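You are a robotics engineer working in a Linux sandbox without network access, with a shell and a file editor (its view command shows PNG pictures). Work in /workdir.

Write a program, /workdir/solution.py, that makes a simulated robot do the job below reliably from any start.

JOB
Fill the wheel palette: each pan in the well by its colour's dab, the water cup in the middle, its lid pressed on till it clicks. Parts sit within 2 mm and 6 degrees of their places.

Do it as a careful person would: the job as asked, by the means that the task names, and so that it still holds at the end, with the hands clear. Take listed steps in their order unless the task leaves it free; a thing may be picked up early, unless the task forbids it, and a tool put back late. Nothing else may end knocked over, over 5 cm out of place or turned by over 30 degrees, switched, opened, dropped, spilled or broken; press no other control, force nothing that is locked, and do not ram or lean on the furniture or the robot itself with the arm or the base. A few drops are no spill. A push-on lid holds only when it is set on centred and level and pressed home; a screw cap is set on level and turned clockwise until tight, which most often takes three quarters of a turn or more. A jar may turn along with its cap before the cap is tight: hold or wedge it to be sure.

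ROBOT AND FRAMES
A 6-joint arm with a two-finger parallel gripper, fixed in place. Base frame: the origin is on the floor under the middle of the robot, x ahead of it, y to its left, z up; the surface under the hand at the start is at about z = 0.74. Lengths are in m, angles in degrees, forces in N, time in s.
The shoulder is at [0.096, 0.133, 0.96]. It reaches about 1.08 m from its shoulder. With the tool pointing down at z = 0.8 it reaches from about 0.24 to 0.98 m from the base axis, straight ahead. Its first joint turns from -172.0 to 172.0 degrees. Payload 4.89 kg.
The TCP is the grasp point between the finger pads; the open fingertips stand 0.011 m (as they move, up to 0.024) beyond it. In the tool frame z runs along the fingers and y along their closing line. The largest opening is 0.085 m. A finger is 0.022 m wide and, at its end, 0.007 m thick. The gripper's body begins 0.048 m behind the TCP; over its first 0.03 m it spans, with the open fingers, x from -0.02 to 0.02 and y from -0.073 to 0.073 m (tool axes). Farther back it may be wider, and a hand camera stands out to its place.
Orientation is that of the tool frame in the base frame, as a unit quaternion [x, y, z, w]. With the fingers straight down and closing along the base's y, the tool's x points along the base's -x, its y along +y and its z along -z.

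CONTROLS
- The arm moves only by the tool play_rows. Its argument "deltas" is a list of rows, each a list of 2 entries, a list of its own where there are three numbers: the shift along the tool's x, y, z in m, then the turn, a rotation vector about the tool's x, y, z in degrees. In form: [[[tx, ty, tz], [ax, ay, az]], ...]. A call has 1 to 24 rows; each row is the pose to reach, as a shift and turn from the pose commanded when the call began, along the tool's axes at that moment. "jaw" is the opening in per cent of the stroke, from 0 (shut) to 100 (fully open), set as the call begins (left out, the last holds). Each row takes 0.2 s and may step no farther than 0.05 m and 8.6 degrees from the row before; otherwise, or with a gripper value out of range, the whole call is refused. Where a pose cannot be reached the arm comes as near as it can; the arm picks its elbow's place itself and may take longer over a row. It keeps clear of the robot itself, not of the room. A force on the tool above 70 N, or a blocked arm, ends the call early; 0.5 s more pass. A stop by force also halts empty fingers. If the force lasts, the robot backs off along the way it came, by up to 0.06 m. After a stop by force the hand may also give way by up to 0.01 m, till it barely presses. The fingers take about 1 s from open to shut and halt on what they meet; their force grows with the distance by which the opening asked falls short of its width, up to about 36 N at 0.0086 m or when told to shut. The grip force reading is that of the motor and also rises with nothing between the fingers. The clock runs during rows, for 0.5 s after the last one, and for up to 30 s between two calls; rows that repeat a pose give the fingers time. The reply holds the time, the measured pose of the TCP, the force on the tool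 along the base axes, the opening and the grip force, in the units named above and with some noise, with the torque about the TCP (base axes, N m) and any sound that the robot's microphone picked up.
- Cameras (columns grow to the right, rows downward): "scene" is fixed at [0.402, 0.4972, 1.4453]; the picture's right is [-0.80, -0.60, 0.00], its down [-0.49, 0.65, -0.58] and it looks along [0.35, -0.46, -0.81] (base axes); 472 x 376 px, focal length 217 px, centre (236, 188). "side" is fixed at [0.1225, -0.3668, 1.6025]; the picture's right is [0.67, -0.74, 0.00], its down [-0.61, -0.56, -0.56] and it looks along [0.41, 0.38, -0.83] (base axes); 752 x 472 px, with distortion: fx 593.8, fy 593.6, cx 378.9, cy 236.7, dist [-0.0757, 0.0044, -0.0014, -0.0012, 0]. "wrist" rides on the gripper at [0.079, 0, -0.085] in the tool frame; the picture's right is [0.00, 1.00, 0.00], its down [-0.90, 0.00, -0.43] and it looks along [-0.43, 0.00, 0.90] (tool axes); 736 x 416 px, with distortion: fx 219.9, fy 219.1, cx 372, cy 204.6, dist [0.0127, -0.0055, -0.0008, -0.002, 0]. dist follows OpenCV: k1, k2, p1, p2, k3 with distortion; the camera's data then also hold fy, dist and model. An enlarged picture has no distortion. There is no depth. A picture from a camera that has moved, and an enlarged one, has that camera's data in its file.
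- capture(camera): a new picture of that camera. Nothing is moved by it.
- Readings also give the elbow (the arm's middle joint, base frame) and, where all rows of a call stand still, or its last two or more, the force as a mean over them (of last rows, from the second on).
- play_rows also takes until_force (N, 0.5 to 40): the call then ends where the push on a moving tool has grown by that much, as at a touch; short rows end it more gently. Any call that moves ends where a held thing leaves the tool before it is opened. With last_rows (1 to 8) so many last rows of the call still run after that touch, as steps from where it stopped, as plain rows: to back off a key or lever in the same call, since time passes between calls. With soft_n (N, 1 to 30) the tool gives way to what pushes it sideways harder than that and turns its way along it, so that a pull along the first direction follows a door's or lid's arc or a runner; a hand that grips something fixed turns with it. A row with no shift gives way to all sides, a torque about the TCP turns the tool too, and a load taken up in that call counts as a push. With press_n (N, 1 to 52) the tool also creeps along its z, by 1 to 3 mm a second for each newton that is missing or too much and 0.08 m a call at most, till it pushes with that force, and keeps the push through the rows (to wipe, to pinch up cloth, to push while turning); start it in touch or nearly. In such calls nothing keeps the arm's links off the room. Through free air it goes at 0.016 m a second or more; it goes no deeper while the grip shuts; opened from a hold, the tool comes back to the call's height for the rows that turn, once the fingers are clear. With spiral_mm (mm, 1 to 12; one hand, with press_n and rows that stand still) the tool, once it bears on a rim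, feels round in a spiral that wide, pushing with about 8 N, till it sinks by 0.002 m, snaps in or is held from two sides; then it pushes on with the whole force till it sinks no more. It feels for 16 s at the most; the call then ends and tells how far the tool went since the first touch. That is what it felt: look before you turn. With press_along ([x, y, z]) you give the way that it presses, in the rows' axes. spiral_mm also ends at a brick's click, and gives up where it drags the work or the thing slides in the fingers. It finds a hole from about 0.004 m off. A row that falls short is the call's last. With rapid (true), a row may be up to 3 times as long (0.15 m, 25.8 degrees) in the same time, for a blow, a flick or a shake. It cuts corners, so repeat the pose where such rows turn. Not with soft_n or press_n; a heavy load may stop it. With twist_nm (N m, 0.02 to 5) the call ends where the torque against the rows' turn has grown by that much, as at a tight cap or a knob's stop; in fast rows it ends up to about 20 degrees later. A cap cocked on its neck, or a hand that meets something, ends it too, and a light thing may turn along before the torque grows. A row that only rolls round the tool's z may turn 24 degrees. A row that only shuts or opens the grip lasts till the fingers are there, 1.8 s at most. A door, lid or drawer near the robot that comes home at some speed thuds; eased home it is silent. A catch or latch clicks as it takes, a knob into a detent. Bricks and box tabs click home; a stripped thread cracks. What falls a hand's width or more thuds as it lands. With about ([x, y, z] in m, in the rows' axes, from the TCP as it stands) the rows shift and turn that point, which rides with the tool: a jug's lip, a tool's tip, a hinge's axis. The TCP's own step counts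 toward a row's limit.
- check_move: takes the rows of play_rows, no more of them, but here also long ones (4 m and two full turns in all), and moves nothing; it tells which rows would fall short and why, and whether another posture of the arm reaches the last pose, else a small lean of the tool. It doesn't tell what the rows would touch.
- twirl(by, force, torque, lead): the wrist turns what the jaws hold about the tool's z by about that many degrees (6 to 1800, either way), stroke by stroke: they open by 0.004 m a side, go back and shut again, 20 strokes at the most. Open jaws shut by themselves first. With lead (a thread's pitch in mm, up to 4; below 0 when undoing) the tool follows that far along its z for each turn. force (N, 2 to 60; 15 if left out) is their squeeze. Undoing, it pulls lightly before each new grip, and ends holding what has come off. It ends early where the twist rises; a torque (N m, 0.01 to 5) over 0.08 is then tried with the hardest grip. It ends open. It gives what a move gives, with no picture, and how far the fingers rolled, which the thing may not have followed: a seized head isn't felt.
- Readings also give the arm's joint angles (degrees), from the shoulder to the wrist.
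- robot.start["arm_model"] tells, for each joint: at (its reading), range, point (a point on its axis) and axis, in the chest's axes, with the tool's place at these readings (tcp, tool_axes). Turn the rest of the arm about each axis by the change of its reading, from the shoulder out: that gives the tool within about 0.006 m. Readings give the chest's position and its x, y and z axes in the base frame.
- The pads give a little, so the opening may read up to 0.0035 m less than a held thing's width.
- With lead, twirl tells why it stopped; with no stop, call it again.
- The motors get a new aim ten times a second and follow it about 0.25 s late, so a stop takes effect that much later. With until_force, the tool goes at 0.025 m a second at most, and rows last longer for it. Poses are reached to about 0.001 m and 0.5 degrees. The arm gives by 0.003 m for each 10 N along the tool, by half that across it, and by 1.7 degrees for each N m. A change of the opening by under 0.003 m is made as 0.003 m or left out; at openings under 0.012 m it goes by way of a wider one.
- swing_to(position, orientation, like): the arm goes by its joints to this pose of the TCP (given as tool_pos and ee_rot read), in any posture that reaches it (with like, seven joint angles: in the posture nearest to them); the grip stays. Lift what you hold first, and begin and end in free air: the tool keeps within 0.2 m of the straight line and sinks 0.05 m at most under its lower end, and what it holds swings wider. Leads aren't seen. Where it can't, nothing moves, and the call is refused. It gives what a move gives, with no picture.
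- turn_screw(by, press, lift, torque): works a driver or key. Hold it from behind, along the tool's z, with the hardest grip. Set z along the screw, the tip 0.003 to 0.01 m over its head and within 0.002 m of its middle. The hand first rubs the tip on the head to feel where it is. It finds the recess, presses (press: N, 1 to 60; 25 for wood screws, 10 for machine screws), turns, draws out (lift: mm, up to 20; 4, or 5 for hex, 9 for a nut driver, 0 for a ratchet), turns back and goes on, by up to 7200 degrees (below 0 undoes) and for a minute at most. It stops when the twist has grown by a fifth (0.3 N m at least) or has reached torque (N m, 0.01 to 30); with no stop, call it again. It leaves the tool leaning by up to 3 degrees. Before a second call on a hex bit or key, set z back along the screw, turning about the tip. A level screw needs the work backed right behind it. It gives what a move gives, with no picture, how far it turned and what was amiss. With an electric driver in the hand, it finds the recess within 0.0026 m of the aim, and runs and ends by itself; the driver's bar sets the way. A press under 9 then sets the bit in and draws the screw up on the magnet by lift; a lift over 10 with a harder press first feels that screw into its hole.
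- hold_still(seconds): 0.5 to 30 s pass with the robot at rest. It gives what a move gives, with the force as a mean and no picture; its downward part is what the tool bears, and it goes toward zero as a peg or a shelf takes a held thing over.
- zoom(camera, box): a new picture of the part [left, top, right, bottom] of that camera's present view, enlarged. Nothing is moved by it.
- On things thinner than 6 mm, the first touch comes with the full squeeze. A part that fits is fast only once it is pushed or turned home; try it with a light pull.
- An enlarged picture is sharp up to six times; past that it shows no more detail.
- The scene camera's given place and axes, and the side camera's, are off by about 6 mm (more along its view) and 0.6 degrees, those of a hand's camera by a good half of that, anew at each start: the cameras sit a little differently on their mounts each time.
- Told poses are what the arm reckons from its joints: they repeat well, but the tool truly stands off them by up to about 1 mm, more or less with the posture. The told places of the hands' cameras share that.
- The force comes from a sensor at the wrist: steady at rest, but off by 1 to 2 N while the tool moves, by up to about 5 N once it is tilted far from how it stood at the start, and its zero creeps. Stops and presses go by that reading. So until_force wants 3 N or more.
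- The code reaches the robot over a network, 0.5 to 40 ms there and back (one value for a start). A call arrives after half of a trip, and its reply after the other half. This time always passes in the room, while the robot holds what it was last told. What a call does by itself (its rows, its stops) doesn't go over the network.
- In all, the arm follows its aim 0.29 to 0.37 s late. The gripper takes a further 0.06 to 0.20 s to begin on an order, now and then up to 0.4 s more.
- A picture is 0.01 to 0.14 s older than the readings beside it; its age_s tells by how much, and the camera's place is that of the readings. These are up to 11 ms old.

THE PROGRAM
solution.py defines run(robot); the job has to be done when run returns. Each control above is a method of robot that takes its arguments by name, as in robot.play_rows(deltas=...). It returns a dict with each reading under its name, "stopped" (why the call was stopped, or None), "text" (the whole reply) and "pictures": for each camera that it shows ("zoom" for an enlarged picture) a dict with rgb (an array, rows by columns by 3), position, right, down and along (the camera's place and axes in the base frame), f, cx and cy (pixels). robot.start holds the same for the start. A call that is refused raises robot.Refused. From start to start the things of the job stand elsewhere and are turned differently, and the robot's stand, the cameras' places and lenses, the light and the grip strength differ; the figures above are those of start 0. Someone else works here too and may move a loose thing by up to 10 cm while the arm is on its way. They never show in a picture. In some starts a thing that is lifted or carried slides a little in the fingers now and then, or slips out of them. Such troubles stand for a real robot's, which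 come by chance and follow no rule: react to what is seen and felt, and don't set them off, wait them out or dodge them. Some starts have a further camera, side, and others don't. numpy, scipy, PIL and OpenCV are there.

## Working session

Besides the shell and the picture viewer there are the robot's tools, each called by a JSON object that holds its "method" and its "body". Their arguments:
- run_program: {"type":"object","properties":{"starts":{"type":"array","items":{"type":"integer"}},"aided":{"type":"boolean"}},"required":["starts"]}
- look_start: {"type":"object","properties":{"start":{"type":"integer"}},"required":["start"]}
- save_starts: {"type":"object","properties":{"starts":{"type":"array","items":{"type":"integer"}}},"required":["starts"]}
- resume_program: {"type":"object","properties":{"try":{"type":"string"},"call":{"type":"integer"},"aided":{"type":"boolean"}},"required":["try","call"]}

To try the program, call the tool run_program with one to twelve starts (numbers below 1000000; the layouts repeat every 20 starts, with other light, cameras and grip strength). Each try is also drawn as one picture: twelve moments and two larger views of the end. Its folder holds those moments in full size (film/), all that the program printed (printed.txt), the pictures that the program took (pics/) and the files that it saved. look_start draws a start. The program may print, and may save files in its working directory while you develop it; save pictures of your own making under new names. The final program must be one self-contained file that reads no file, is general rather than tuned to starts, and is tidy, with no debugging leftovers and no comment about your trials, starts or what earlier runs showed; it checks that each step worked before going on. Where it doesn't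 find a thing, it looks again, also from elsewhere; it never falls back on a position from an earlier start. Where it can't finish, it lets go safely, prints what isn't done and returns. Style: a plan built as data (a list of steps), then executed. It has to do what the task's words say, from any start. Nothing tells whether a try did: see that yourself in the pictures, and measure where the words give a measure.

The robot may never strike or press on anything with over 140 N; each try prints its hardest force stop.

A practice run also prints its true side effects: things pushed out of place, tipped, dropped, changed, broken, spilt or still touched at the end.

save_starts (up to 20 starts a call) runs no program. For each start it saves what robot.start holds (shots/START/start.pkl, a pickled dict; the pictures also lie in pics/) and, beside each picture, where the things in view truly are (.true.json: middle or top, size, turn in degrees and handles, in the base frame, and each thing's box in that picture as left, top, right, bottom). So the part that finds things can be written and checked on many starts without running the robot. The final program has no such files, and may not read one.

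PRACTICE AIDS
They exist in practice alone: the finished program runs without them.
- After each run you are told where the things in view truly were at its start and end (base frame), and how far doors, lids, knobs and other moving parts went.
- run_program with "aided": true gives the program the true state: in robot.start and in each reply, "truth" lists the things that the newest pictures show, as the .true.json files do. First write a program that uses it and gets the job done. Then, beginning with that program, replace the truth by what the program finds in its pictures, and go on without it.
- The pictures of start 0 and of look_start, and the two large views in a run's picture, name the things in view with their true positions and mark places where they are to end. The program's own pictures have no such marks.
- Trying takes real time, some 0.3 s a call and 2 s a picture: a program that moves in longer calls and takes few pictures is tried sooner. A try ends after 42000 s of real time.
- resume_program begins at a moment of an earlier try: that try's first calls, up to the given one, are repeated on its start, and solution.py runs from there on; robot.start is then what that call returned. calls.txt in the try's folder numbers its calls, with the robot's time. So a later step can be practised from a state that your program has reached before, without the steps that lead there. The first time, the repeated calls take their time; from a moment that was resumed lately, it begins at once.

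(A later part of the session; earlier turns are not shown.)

{"method": "run_program", "body": {"starts": [0], "aided": true}}

```text
start 0: the program ran to its end; ended at 129 s after 98 calls; force stops 0; side effects: none; picture: runs/004_start0/film.png
truly, at the start (base frame, m): red watercolour pan middle [0.443, 0.013, 0.746], turned -48.0 degrees; orange watercolour pan middle [0.52, -0.291, 0.752], turned 119.0 degrees; yellow watercolour pan middle [0.58, 0.315, 0.754], turned 45.0 degrees; green watercolour pan middle [0.55, -0.123, 0.754], turned -178.0 degrees; teal watercolour pan middle [0.594, 0.231, 0.754], turned 8.0 degrees; blue watercolour pan middle [0.492, 0.282, 0.754], turned 126.0 degrees; purple watercolour pan middle [0.491, -0.146, 0.754], turned -33.0 degrees; pink watercolour pan middle [0.524, 0.231, 0.754], turned 2.0 degrees; brown watercolour pan middle [0.594, 0.171, 0.754], turned -1.0 degrees; water cup middle [0.641, -0.125, 0.768], turned -108.0 degrees; cup lid middle [0.637, -0.288, 0.753], turned 93.0 degrees; wheel palette middle [0.589, 0.026, 0.754], turned -90.0 degrees; palette project board middle [0.594, 0.026, 0.744], turned -90.0 degrees; palette leaflet middle [0.854, -0.042, 0.873], turned -91.0 degrees
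truly, at the end (base frame, m): red watercolour pan middle [0.443, 0.013, 0.746], turned -48.0 degrees; orange watercolour pan middle [0.52, -0.291, 0.752], turned 119.0 degrees; yellow watercolour pan middle [0.58, 0.315, 0.754], turned 45.0 degrees; green watercolour pan middle [0.55, -0.123, 0.754], turned -178.0 degrees; teal watercolour pan middle [0.594, 0.231, 0.754], turned 8.0 degrees; blue watercolour pan middle [0.492, 0.282, 0.754], turned 126.0 degrees; purple watercolour pan middle [0.491, -0.146, 0.754], turned -33.0 degrees; pink watercolour pan middle [0.524, 0.231, 0.754], turned 2.0 degrees; brown watercolour pan middle [0.594, 0.171, 0.754], turned -1.0 degrees; water cup middle [0.641, -0.125, 0.768], turned -108.0 degrees; cup lid middle [0.637, -0.288, 0.753], turned 93.0 degrees; wheel palette middle [0.589, 0.026, 0.754], turned -90.0 degrees; palette project board middle [0.594, 0.026, 0.744], turned -90.0 degrees; painting cloth middle [0.611, 0.507, 0.76], its own corners [[0.593, 0.504, 0.741], [0.552, 0.426, 0.747], [0.656, 0.477, 0.741], [0.706, 0.613, 0.758]], 29% lying open; palette leaflet middle [0.854, -0.042, 0.873], turned -91.0 degrees
opped in row 14': "the force on the tool changed by as much as was asked; the commanded pose now lies on the row's line, as far along as the tool got"}
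  hold [0.6601, 0.25, 0.7684] [0.1, 0.3, 0.9]
go [0.66 0.25 0.79] -> [0.6597, 0.2499, 0.79] F [0.2, 0.2, -0.6] w 0.0423 0.0 None {'mean force': [0.13, 0.13, -0.29]}
go [0.66 0.25 0.75] -> [0.6599, 0.2501, 0.7698] F [-0.2, 0.3, 0.8] w 0.0423 0.1 stopped in row 13: the force on the tool changed by as much as was asked; the commanded pose now lies on the row's line, as far along as the tool got {'stopped in row 13': "the force on the tool changed by as much as was asked; the commanded pose now lies on the row's line, as far along as the tool got"}
  hold [0.6599, 0.2501, 0.7698] [0.2, 0.5, 0.4]
go [0.66 0.25 0.79] -> [0.6597, 0.2499, 0.7901] F [0.4, -0.1, -0.7] w 0.0303 0.1 None {'mean force': [0.33, -0.16, -0.7]}
go [0.66 0.25 0.75] -> [0.6601, 0.2504, 0.7712] F [-0.6, 0.0, 0.4] w 0.0303 0.0 stopped in row 12: the force on the tool changed by as much as was asked; the commanded pose now lies on the row's line, as far along as the tool got {'stopped in row 12': "the force on the tool changed by as much as was asked; the commanded pose now lies on the row's line, as far along as the tool got"}
  hold [0.6601, 0.2504, 0.7712] [-0.4, -0.1, 0.4]
go [0.66 0.25 0.79] -> [0.6596, 0.2489, 0.7895] F [0.2, 0.1, -0.3] w 0.0183 0.0 None {'mean force': [0.23, 0.24, -0.48]}
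go [0.66 0.25 0.75] -> [0.6597, 0.2492, 0.7719] F [-0.2, -0.1, 0.8] w 0.0183 0.0 stopped in row 12: the force on the tool changed by as much as was asked; the commanded pose now lies on the row's line, as far along as the tool got {'stopped in row 12': "the force on the tool changed by as much as was asked; the commanded pose now lies on the row's line, as far along as the tool got"}
  hold [0.6598, 0.2492, 0.7719] [0.0, -0.3, 0.8]
go [0.66 0.25 0.79] -> [0.6595, 0.2503, 0.79] F [0.0, -0.3, -0.7] w 0.0 26.6 None {'mean force': [0.0, -0.36, -0.64]}
go [0.66 0.25 0.75] -> [0.66, 0.2505, 0.7716] F [0.4, -0.1, 0.1] w 0.0 25.9 stopped in row 13: the force on the tool changed by as much as was asked; the commanded pose now lies on the row's line, as far along as the tool got {'stopped in row 13': "the force on the tool changed by as much as was asked; the commanded pose now lies on the row's line, as far along as the tool got"}
  hold [0.66, 0.2505, 0.7716] [0.2, -0.2, 0.2]
go [0.66 0.25 0.86] -> [0.6594, 0.2499, 0.8593] F [-0.3, 0.0, -0.6] w 0.0 26.7 None {}
```

```bash
cd /workdir; ls runs runs/004_start0; cut -c1-110 runs/004_start0/printed.txt | head -22; python3 -c "
import pickle,numpy as np,cv2
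L=pickle.load(open('runs/004_start0/log.pkl','rb'))
print(list(L))
def crop(n,w=420): 
    im=L[n]['pictures']['zoom']['rgb']; return im[:,368-w//2:368+w//2]
rows=[np.hstack([crop(n+str(i)) for i in range(4)]) for n in ['brown_watercolour_pan','water_cup','cup_lid','orange_watercolour_pan']]
cv2.imwrite('v/a.png',np.vstack(rows)[...,::-1])
"
```

```text
runs:
002_start1
003_start1
004_start0

runs/004_start0:
calls.txt
film
film.png
log.pkl
pics
printed.txt
solution.py
go [0.601 0.026 0.86 ] -> [0.6009, 0.0261, 0.8606] F [-0.6, -0.2, 0.3] w 0.0852 0.0 None {}
go [0.5975 0.0345 0.86  ] -> [0.5978, 0.0347, 0.8602] F [-0.2, -0.2, 1.0] w 0.0852 0.0 None {}
go [0.589 0.038 0.86 ] -> [0.5896, 0.0382, 0.8598] F [-0.3, 0.0, 0.2] w 0.0852 0.1 None {}
go [0.601 0.026 0.92 ] -> [0.6012, 0.0263, 0.9203] F [-0.1, 0.5, -0.6] w 0.0852 0.0 None {}
go [0.5975 0.0175 0.86  ] -> [0.597, 0.0178, 0.86] F [-0.3, -0.4, 0.8] w 0.0852 0.1 None {}
go [0.589 0.014 0.86 ] -> [0.5892, 0.0137, 0.8599] F [0.7, 0.1, 0.6] w 0.0852 0.1 None {}
go [0.5661 0.026  0.8581] -> [0.5665, 0.0257, 0.8583] F [0.6, 0.1, 1.0] w 0.0852 0.0 None {}
go [0.6413 0.026  0.8687] -> [0.6412, 0.0265, 0.8691] F [-1.0, 0.5, -0.8] w 0.0852 0.1 None {}
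go [0.66 0.25 0.79] -> [0.6601, 0.2501, 0.7904] F [0.2, -0.2, 0.5] w 0.0852 0.1 None {'mean force': [0.21, -0.
go [0.66 0.25 0.75] -> [0.6602, 0.2503, 0.7585] F [-0.2, 0.3, 0.8] w 0.0852 0.1 stopped in row 19: the force o
  hold [0.6603, 0.2503, 0.7585] [0.0, 0.3, 0.5]
t: 95.2
tool_pos: [0.6602, 0.2503, 0.7585]
ee_rot: [0.001, 1.0, 0.0, -0.001]
wrist_force: [-0.2, 0.3, 0.8]
moment: [-0.03, 0.02, -0.01]
grip_width: 0.0852
finger_force: 0.1
joint angles: [10.8, 39.5, 0.0, 97.7, 137.1, 90.0, 10.8]
elbow: [0.3242, 0.0571, 1.288]
joints allow a turn about the tool's z of: [160.0, -180.0]
chest position: [0.0, 0.0, 0.96]
['pal0', 'pal1', 'pal2', 'pal3', 'pal4', 'pal5', 'pal6', 'pal7', 'brown_watercolour_pan0', 'brown_watercolour_pan1', 'brown_watercolour_pan2', 'brown_watercolour_pan3', 'water_cup0', 'water_cup1', 'water_cup2', 'water_cup3', 'cup_lid0', 'cup_lid1', 'cup_lid2', 'cup_lid3', 'orange_watercolour_pan0', 'orange_watercolour_pan1', 'orange_watercolour_pan2', 'orange_watercolour_pan3', 'fing100', 'fing60', 'fing50', 'fing35', 'fing22', 'fing0']
```

View /workdir/v/a.png

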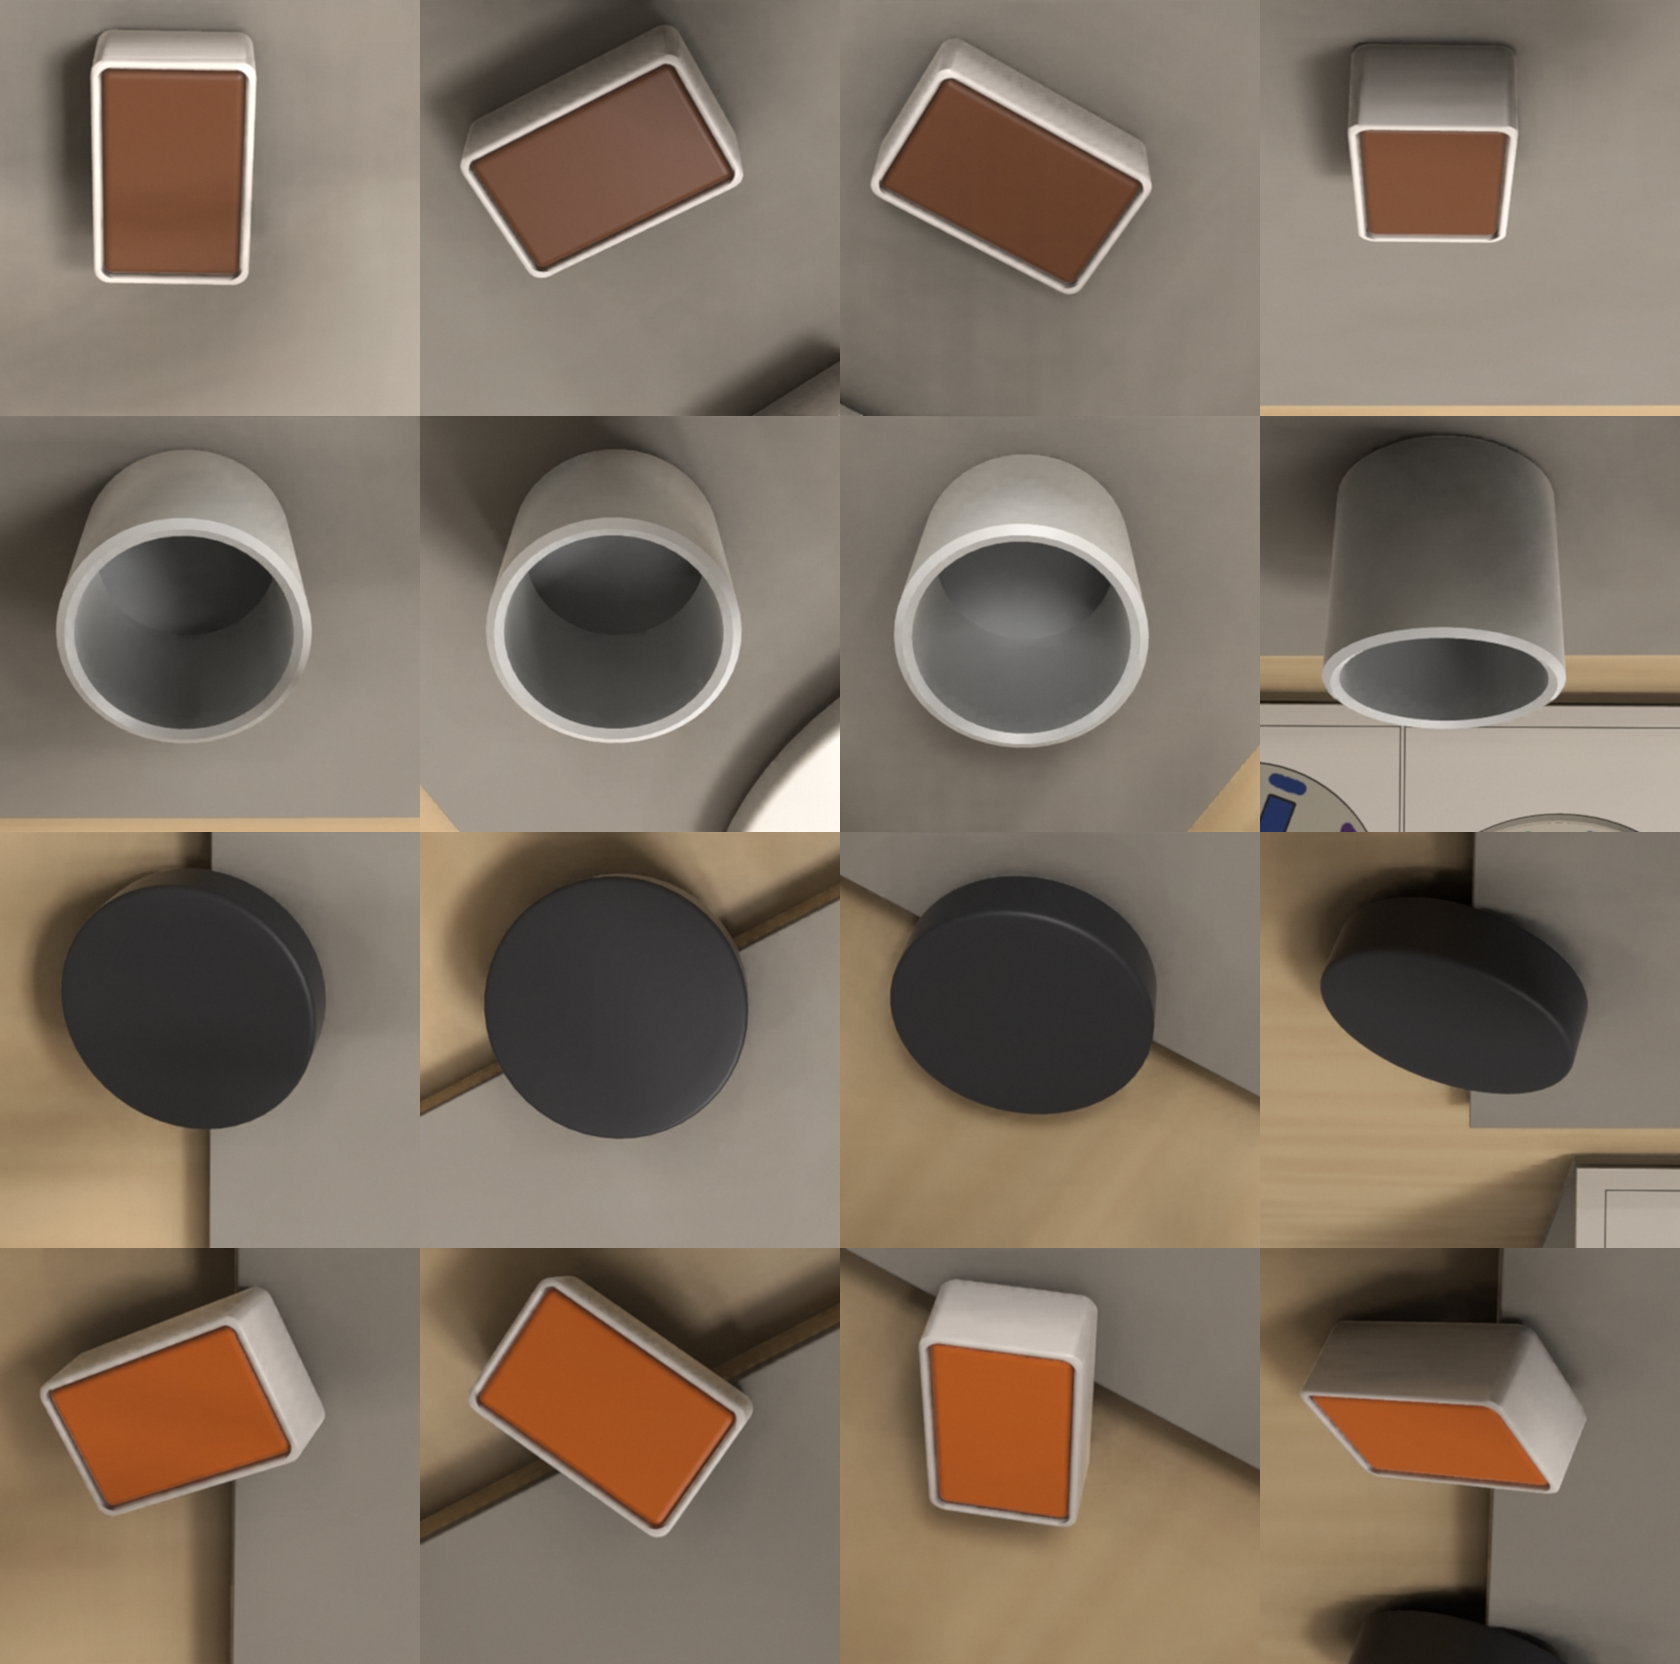

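```bash
cd /workdir; cat > fit0.py <<'EOF'
import numpy as np, cv2, pickle
from scipy.spatial.transform import Rotation as Rot
from scipy.optimize import least_squares
from scipy.ndimage import gaussian_filter1d
OFF=-0.5
class View:
    def __init__(s,pic):
        s.rgb=pic['rgb'].astype(np.float32); s.pic=pic
        s.R0=Rot.from_matrix(np.column_stack([pic['right'],pic['down'],pic['along']])).as_matrix(); s.p0=np.array(pic['position'],float)
        s.grey=s.rgb.mean(2); s.h,s.w=s.grey.shape
    def proj(s,P,cal):
        R=s.R0@Rot.from_rotvec(cal[3:6]).as_matrix(); p=s.p0+s.R0@cal[:3]
        q=(P-p)@R
        return q[:,:2]/q[:,2:]*s.pic['f']+[s.pic['cx']+OFF,s.pic['cy']+OFF]
def rect_pts(L,W,z=0,n=8,m=0.002):
    P=[];N=[]
    for sg in (1,-1):
        for t in np.linspace(-L/2+m,L/2-m,n): P.append([t,sg*W/2,z]);N.append([0,sg,0])
        for t in np.linspace(-W/2+m,W/2-m,n*2//3): P.append([sg*L/2,t,z]);N.append([sg,0,0])
    return np.array(P),np.array(N,float)
def circ(r,z=0,n=60):
    a=np.arange(n)*2*np.pi/n; N=np.stack([np.cos(a),np.sin(a),0*a],1)
    return N*r+[0,0,z],N
def rz(a): return Rot.from_euler('z',a).as_matrix()
def pal(g):
    P,N=rect_pts(g[0],g[1]);P=P+[g[2],0,0]
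    Ps=[P@rz(k*2*np.pi/9).T for k in range(9)];Ns=[N@rz(k*2*np.pi/9).T for k in range(9)]
    c=circ(g[3],n=40)
    return np.vstack(Ps+[c[0]]),np.vstack(Ns+[c[1]])
def edges(v,img,P,N,T,cal,reach,sign=1):
    u=v.proj(P,cal); t=v.proj(P+T*1e-4,cal)-u; o=v.proj(P+N*1e-4,cal)-u
    t/=np.linalg.norm(t,axis=1)[:,None]; n=np.stack([-t[:,1],t[:,0]],1); n*=np.sign((n*o).sum(1))[:,None]
    s=np.arange(-reach-2,reach+2.01,0.5)
    prof=0
    for k in (-2,-1,0,1,2):
        q=(u[:,None]+n[:,None]*s[None,:,None]+k*t[:,None]).astype(np.float32)
        prof=prof+cv2.remap(img,q[...,0],q[...,1],cv2.INTER_LINEAR,borderMode=cv2.BORDER_REPLICATE)/5
    g=sign*gaussian_filter1d(prof,1.5,axis=1,order=1)*2
    i=np.argmax(g[:,4:-4],1)+4; r=np.arange(len(P))
    a,b,c=g[r,i-1],g[r,i],g[r,i+1]
    d=s[i]+0.5*np.clip(0.5*(a-c)/np.minimum(a-2*b+c,-1e-9),-1,1)
    ok=(b>2)&(b>=a)&(b>=c)&(u[:,0]>3)&(u[:,0]<v.w-4)&(u[:,1]>3)&(u[:,1]<v.h-4)
    return u+n*d[:,None],n,ok,b
def draw(v,pts,name=None,col=(255,0,0),im=None,sc=2):
    if im is None: im=cv2.resize(v.rgb.astype(np.uint8),None,fx=sc,fy=sc,interpolation=cv2.INTER_CUBIC)
    for p in pts: cv2.circle(im,(int(round((p[0]+.5)*sc-.5)),int(round((p[1]+.5)*sc-.5))),1,col,-1)
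    if name: cv2.imwrite(name,im[...,::-1])
    return im
if __name__=='__main__':
    L=pickle.load(open('runs/004_start0/log.pkl','rb'))
    V=[View(L[f'pal{i}']['pictures']['zoom']) for i in range(8)]
    x=np.r_[np.zeros(6),0.589,0.026,0.76,0,0,0,0.031,0.020,0.061,0.022]
    def world(x):
        P,N=pal(x[12:]);R=Rot.from_rotvec(x[9:12]).as_matrix()
        return P@R.T+x[6:9],N@R.T
    for reach in (12,8,4,2,2):
        P,N=world(x);T=np.cross(N,[0,0,1])
        E=[edges(v,v.grey,P,N,T,x[:6],reach) for v in V]
        def res(x,split=False):
            P,_=world(x)
            r=[((v.proj(P,x[:6])-e[0])*e[1]).sum(1)[e[2]] for v,e in zip(V,E)]
            return r if split else np.concatenate(r)
        x=least_squares(res,x,loss='cauchy',f_scale=max(.3,reach/6),x_scale=1e-3).x
        print(reach,(x*1000).round(2),[(len(r),np.median(abs(r)).round(2)) for r in res(x,True)])
    np.save('cal0.npy',x)
    for v in V:
        y=x.copy()
        P,N=world(x);e=edges(v,v.grey,P,N,np.cross(N,[0,0,1]),x[:6],2)
        def r2(d):
            y=x.copy();y[[6,7,8,11]]+=d
            return ((v.proj(world(y)[0],x[:6])-e[0])*e[1]).sum(1)[e[2]]
        print((least_squares(r2,np.zeros(4),loss='cauchy',f_scale=.3,x_scale=1e-3).x*1000).round(2))
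    im=draw(V[0],V[0].proj(P,x[:6]));draw(V[0],E[0][0][E[0][2]],'v/a.png',(0,255,0),im)
EOF
python3 fit0.py
```

```text
12 [ 2.7200e+00  6.0600e+00 -9.0000e-01  3.5500e+00  4.0400e+00  7.1000e-01
  5.8823e+02  2.5920e+01  7.6023e+02  4.8000e-01  1.9300e+00 -1.4100e+00
  3.1690e+01  2.0720e+01  6.2080e+01  2.1910e+01] [(226, np.float64(0.24)), (230, np.float64(0.18)), (235, np.float64(0.15)), (191, np.float64(0.1)), (223, np.float64(0.22)), (221, np.float64(0.22)), (190, np.float64(0.34)), (229, np.float64(0.22))]
8 [ 3.0100e+00  6.0900e+00 -5.2000e-01  4.0300e+00  2.3900e+00  3.3600e+00
  5.8821e+02  2.5930e+01  7.6001e+02 -5.0000e-01  1.7300e+00 -4.4000e+00
  3.1690e+01  2.0720e+01  6.2060e+01  2.2510e+01] [(274, np.float64(0.23)), (274, np.float64(0.11)), (265, np.float64(0.11)), (274, np.float64(0.09)), (274, np.float64(0.19)), (274, np.float64(0.14)), (274, np.float64(0.21)), (274, np.float64(0.22))]
4 [ 3.0400e+00  6.0800e+00 -5.3000e-01  4.0300e+00  2.1800e+00  3.6600e+00
  5.8821e+02  2.5930e+01  7.6000e+02 -5.3000e-01  1.7400e+00 -4.7800e+00
  3.1690e+01  2.0720e+01  6.2060e+01  2.2510e+01] [(274, np.float64(0.24)), (274, np.float64(0.11)), (265, np.float64(0.11)), (274, np.float64(0.08)), (274, np.float64(0.19)), (274, np.float64(0.14)), (274, np.float64(0.19)), (274, np.float64(0.22))]
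2 [ 3.1300e+00  6.0900e+00 -5.4000e-01  4.1300e+00  1.6900e+00  4.3100e+00
  5.8820e+02  2.5930e+01  7.5996e+02 -5.9000e-01  1.7400e+00 -5.6200e+00
  3.1700e+01  2.0720e+01  6.2080e+01  2.2520e+01] [(274, np.float64(0.25)), (274, np.float64(0.11)), (265, np.float64(0.11)), (274, np.float64(0.08)), (274, np.float64(0.19)), (274, np.float64(0.13)), (274, np.float64(0.17)), (274, np.float64(0.23))]
2 [ 3.1300e+00  6.0900e+00 -5.3000e-01  4.1300e+00  1.6900e+00  4.3000e+00
  5.8820e+02  2.5930e+01  7.5996e+02 -6.0000e-01  1.7300e+00 -5.6100e+00
  3.1700e+01  2.0720e+01  6.2080e+01  2.2520e+01] [(274, np.float64(0.24)), (274, np.float64(0.11)), (265, np.float64(0.11)), (274, np.float64(0.08)), (274, np.float64(0.19)), (274, np.float64(0.13)), (274, np.float64(0.17)), (274, np.float64(0.23))]
[0.2  0.06 0.02 0.12]
[ 0.   -0.04 -0.13  0.3 ]
[-0.05  0.02  0.02  0.24]
[ 0.04 -0.02 -0.05 -0.41]
[ 0.08 -0.04  0.21  0.35]
[-0.06  0.05 -0.09 -0.36]
[ 0.01 -0.08 -0.2  -0.57]
[-0.15  0.12  0.26  1.34]
```

View /workdir/v/a.png

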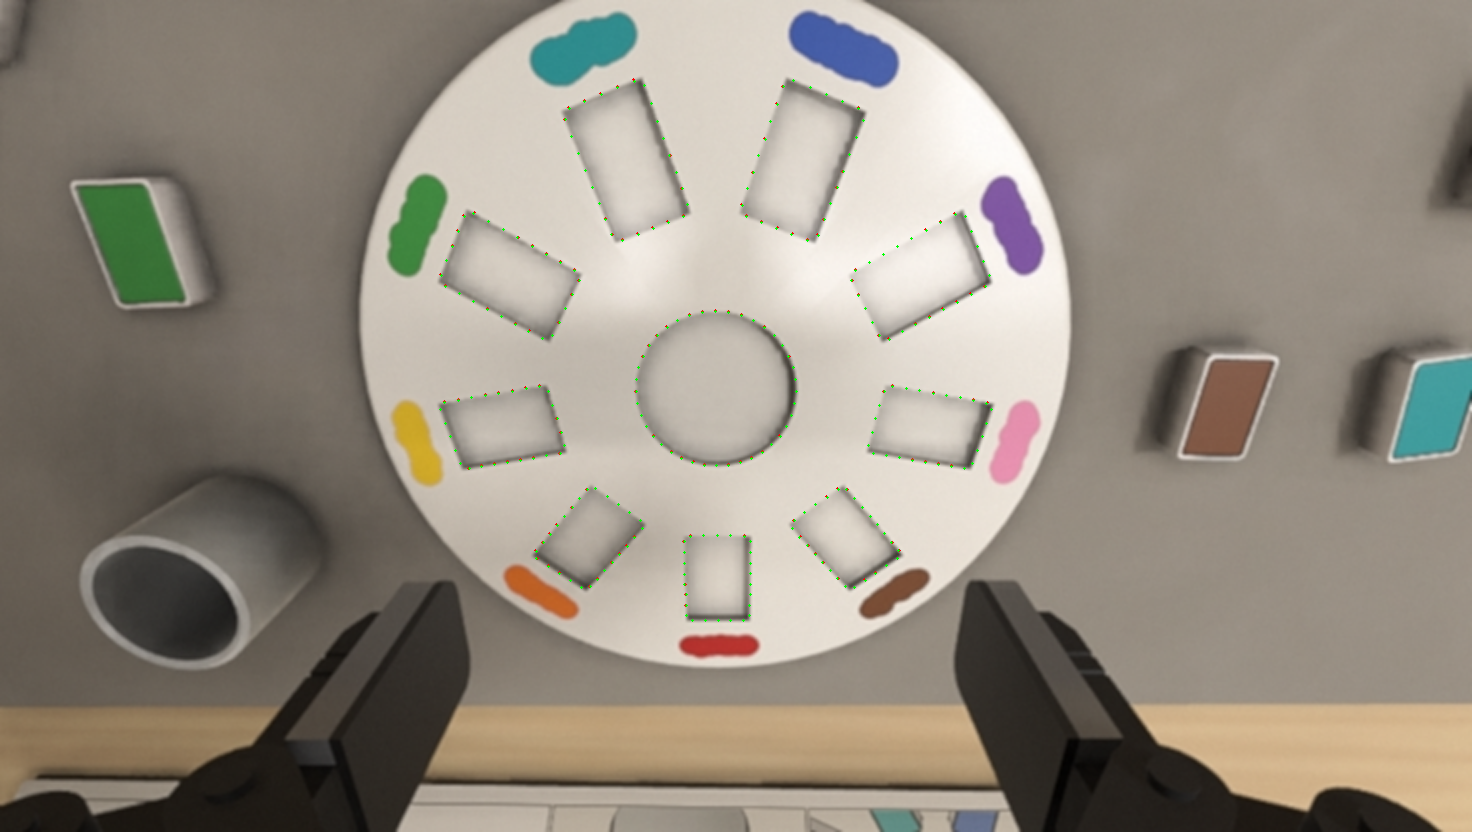

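```bash
cd /workdir; cat > fit1.py <<'EOF'
from fit0 import *
np.set_printoptions(suppress=True,linewidth=200)
L=pickle.load(open('runs/004_start0/log.pkl','rb')); cal=np.load('cal0.npy')[:6]
def fit(V,x,model,imgf,sign,reaches,sel=None):
    def world(x):
        P,N=model(x[6:]);R=Rot.from_rotvec(x[3:6]).as_matrix()
        return P@R.T+x[:3],N@R.T,np.cross(N,[0,0,1])@R.T
    for reach in reaches:
        P,N,T=world(x)
        E=[list(edges(v,imgf(v),P,N,T,cal,reach,sign)) for v in V]
        if sel:
            for v,e in zip(V,E): e[2]=e[2]&sel(v,P,N)
        def res(x,split=False):
            P=world(x)[0]
            r=[((v.proj(P,cal)-e[0])*e[1]).sum(1)[e[2]] for v,e in zip(V,E)]
            return r if split else np.concatenate(r)
        x=least_squares(res,x,loss='cauchy',f_scale=max(.5,reach/6),x_scale=1e-3).x
    print((x*1000).round(2),[(len(r),float(np.median(abs(r)).round(2))) for r in res(x,True)])
    return x
V=[View(L[f'brown_watercolour_pan{i}']['pictures']['zoom']) for i in range(4)]
x=np.r_[0.5932,0.171,0.76,0,0,-0.017,0.028,0.017]
print('paint by chroma'); x1=fit(V,x,lambda g:rect_pts(g[0],g[1],n=12),lambda v:v.rgb[...,0]-v.rgb[...,2],-1,(12,6,3,3))
print('rim inner by grey'); x2=fit(V,x1,lambda g:rect_pts(g[0],g[1],n=12),lambda v:v.rgb[...,2].copy(),1,(8,6,3,3))
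x=x2.copy();x[6:]+=0.002
print('rim outer by grey'); x3=fit(V,x,lambda g:rect_pts(g[0],g[1],n=12,m=.003),lambda v:v.grey,-1,(5,3,3))
V=[View(L[f'orange_watercolour_pan{i}']['pictures']['zoom']) for i in range(4)]
R=Rot.from_rotvec([np.radians(21),0,0])*Rot.from_euler('z',119,degrees=True)
x=np.r_[np.array([0.5192,-0.291,0.752])+R.apply([0,0,.006]),R.as_rotvec(),0.028,0.017]
print('orange rim inner'); x2=fit(V,x,lambda g:rect_pts(g[0],g[1],n=12),lambda v:v.rgb[...,2].copy(),1,(20,12,8,6,3,3)); print(Rot.from_rotvec(x2[3:6]).apply([0,0,1]))
V=[View(L[f'water_cup{i}']['pictures']['zoom']) for i in range(4)]
x=np.r_[0.6402,-0.125,0.788,0,0,0,0.019]
print('cup inner'); x1=fit(V,x,lambda g:circ(g[0]),lambda v:v.grey,1,(10,6,3,3))
x=x1.copy();x[6]=.022;x[2]-=.001
print('cup outer'); x1=fit(V,x,lambda g:circ(g[0]),lambda v:v.grey,-1,(4,3,3))
V=[View(L[f'cup_lid{i}']['pictures']['zoom']) for i in range(4)]
R=Rot.from_rotvec([np.radians(17),0,0])
x=np.r_[np.array([0.6362,-0.288,0.753])+R.apply([0,0,.005]),R.as_rotvec(),0.025,0.011]
def two(g):
    a=circ(g[0]);b=circ(g[0],-g[1]);return np.vstack([a[0],b[0]]),np.vstack([a[1],b[1]])
def sel(v,P,N):
    f=((v.p0-P)*N).sum(1)/np.linalg.norm(v.p0-P,axis=1)
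    return np.r_[f[:60]<-.03,f[60:]>.03]
print('lid'); x1=fit(V,x,two,lambda v:v.grey,1,(15,10,6,3,3),sel)
# fingers
ims=[]
for j in (100,60,35,22):
    r=L[f'fing{j}'];v=View(r['pictures']['zoom']);p=np.array(r['tool_pos']);R=Rot.from_quat(r['ee_rot']).as_matrix();w=r['grip_width']/2
    tip={100:.0105,60:.0204,35:.0232,22:.0239}[j]
    P=np.array([[x,sg*y,z] for sg in(1,-1) for x in (-.011,.011) for y in (w,w+.007) for z in tip-np.arange(0,.036,.003)])
    ims.append(draw(v,v.proj(P@R.T+p,cal),sc=1))
cv2.imwrite('v/a.png',np.vstack([np.hstack(ims[:2]),np.hstack(ims[2:])])[...,::-1])
EOF
python3 fit1.py
```

```text
paint by chroma
[593.29 170.92 759.73   2.72  11.05 -25.21  28.26  17.15] [(40, 0.37), (40, 0.32), (40, 0.33), (40, 0.9)]
rim inner by grey
[593.32 170.9  760.02  -2.     1.86 -27.54  28.99  17.93] [(40, 0.64), (40, 0.6), (40, 0.14), (40, 0.62)]
rim outer by grey
[593.32 170.85 760.05   6.11  -1.69 -23.85  30.87  20.01] [(40, 0.42), (40, 0.41), (40, 0.13), (40, 0.86)]
orange rim inner
[ 519.   -292.44  757.41  229.73 -381.56 2018.73   29.13   18.06] [(40, 1.13), (40, 0.2), (40, 0.22), (34, 0.17)]
[-0.00208066 -0.36380112  0.93147432]
cup inner
[  625.76  -124.4    800.1      4.43    37.74 -2364.36   181.93] [(0, nan), (0, nan), (0, nan), (0, nan)]
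cup outer
[ 625.91 -124.37  799.     21.28   20.17 -921.92  172.82] [(0, nan), (0, nan), (0, nan), (0, nan)]
lid
[  636.11  -289.23   758.98   266.52   185.25 -1252.01    81.78    13.39] [(0, nan), (0, nan), (0, nan), (1, 0.0)]
numpy/_core/fromnumeric.py:3860: RuntimeWarning: Mean of empty slice.
  return _methods._mean(a, axis=axis, dtype=dtype,
numpy/_core/_methods.py:144: RuntimeWarning: invalid value encountered in scalar divide
  ret = ret.dtype.type(ret / rcount)
```

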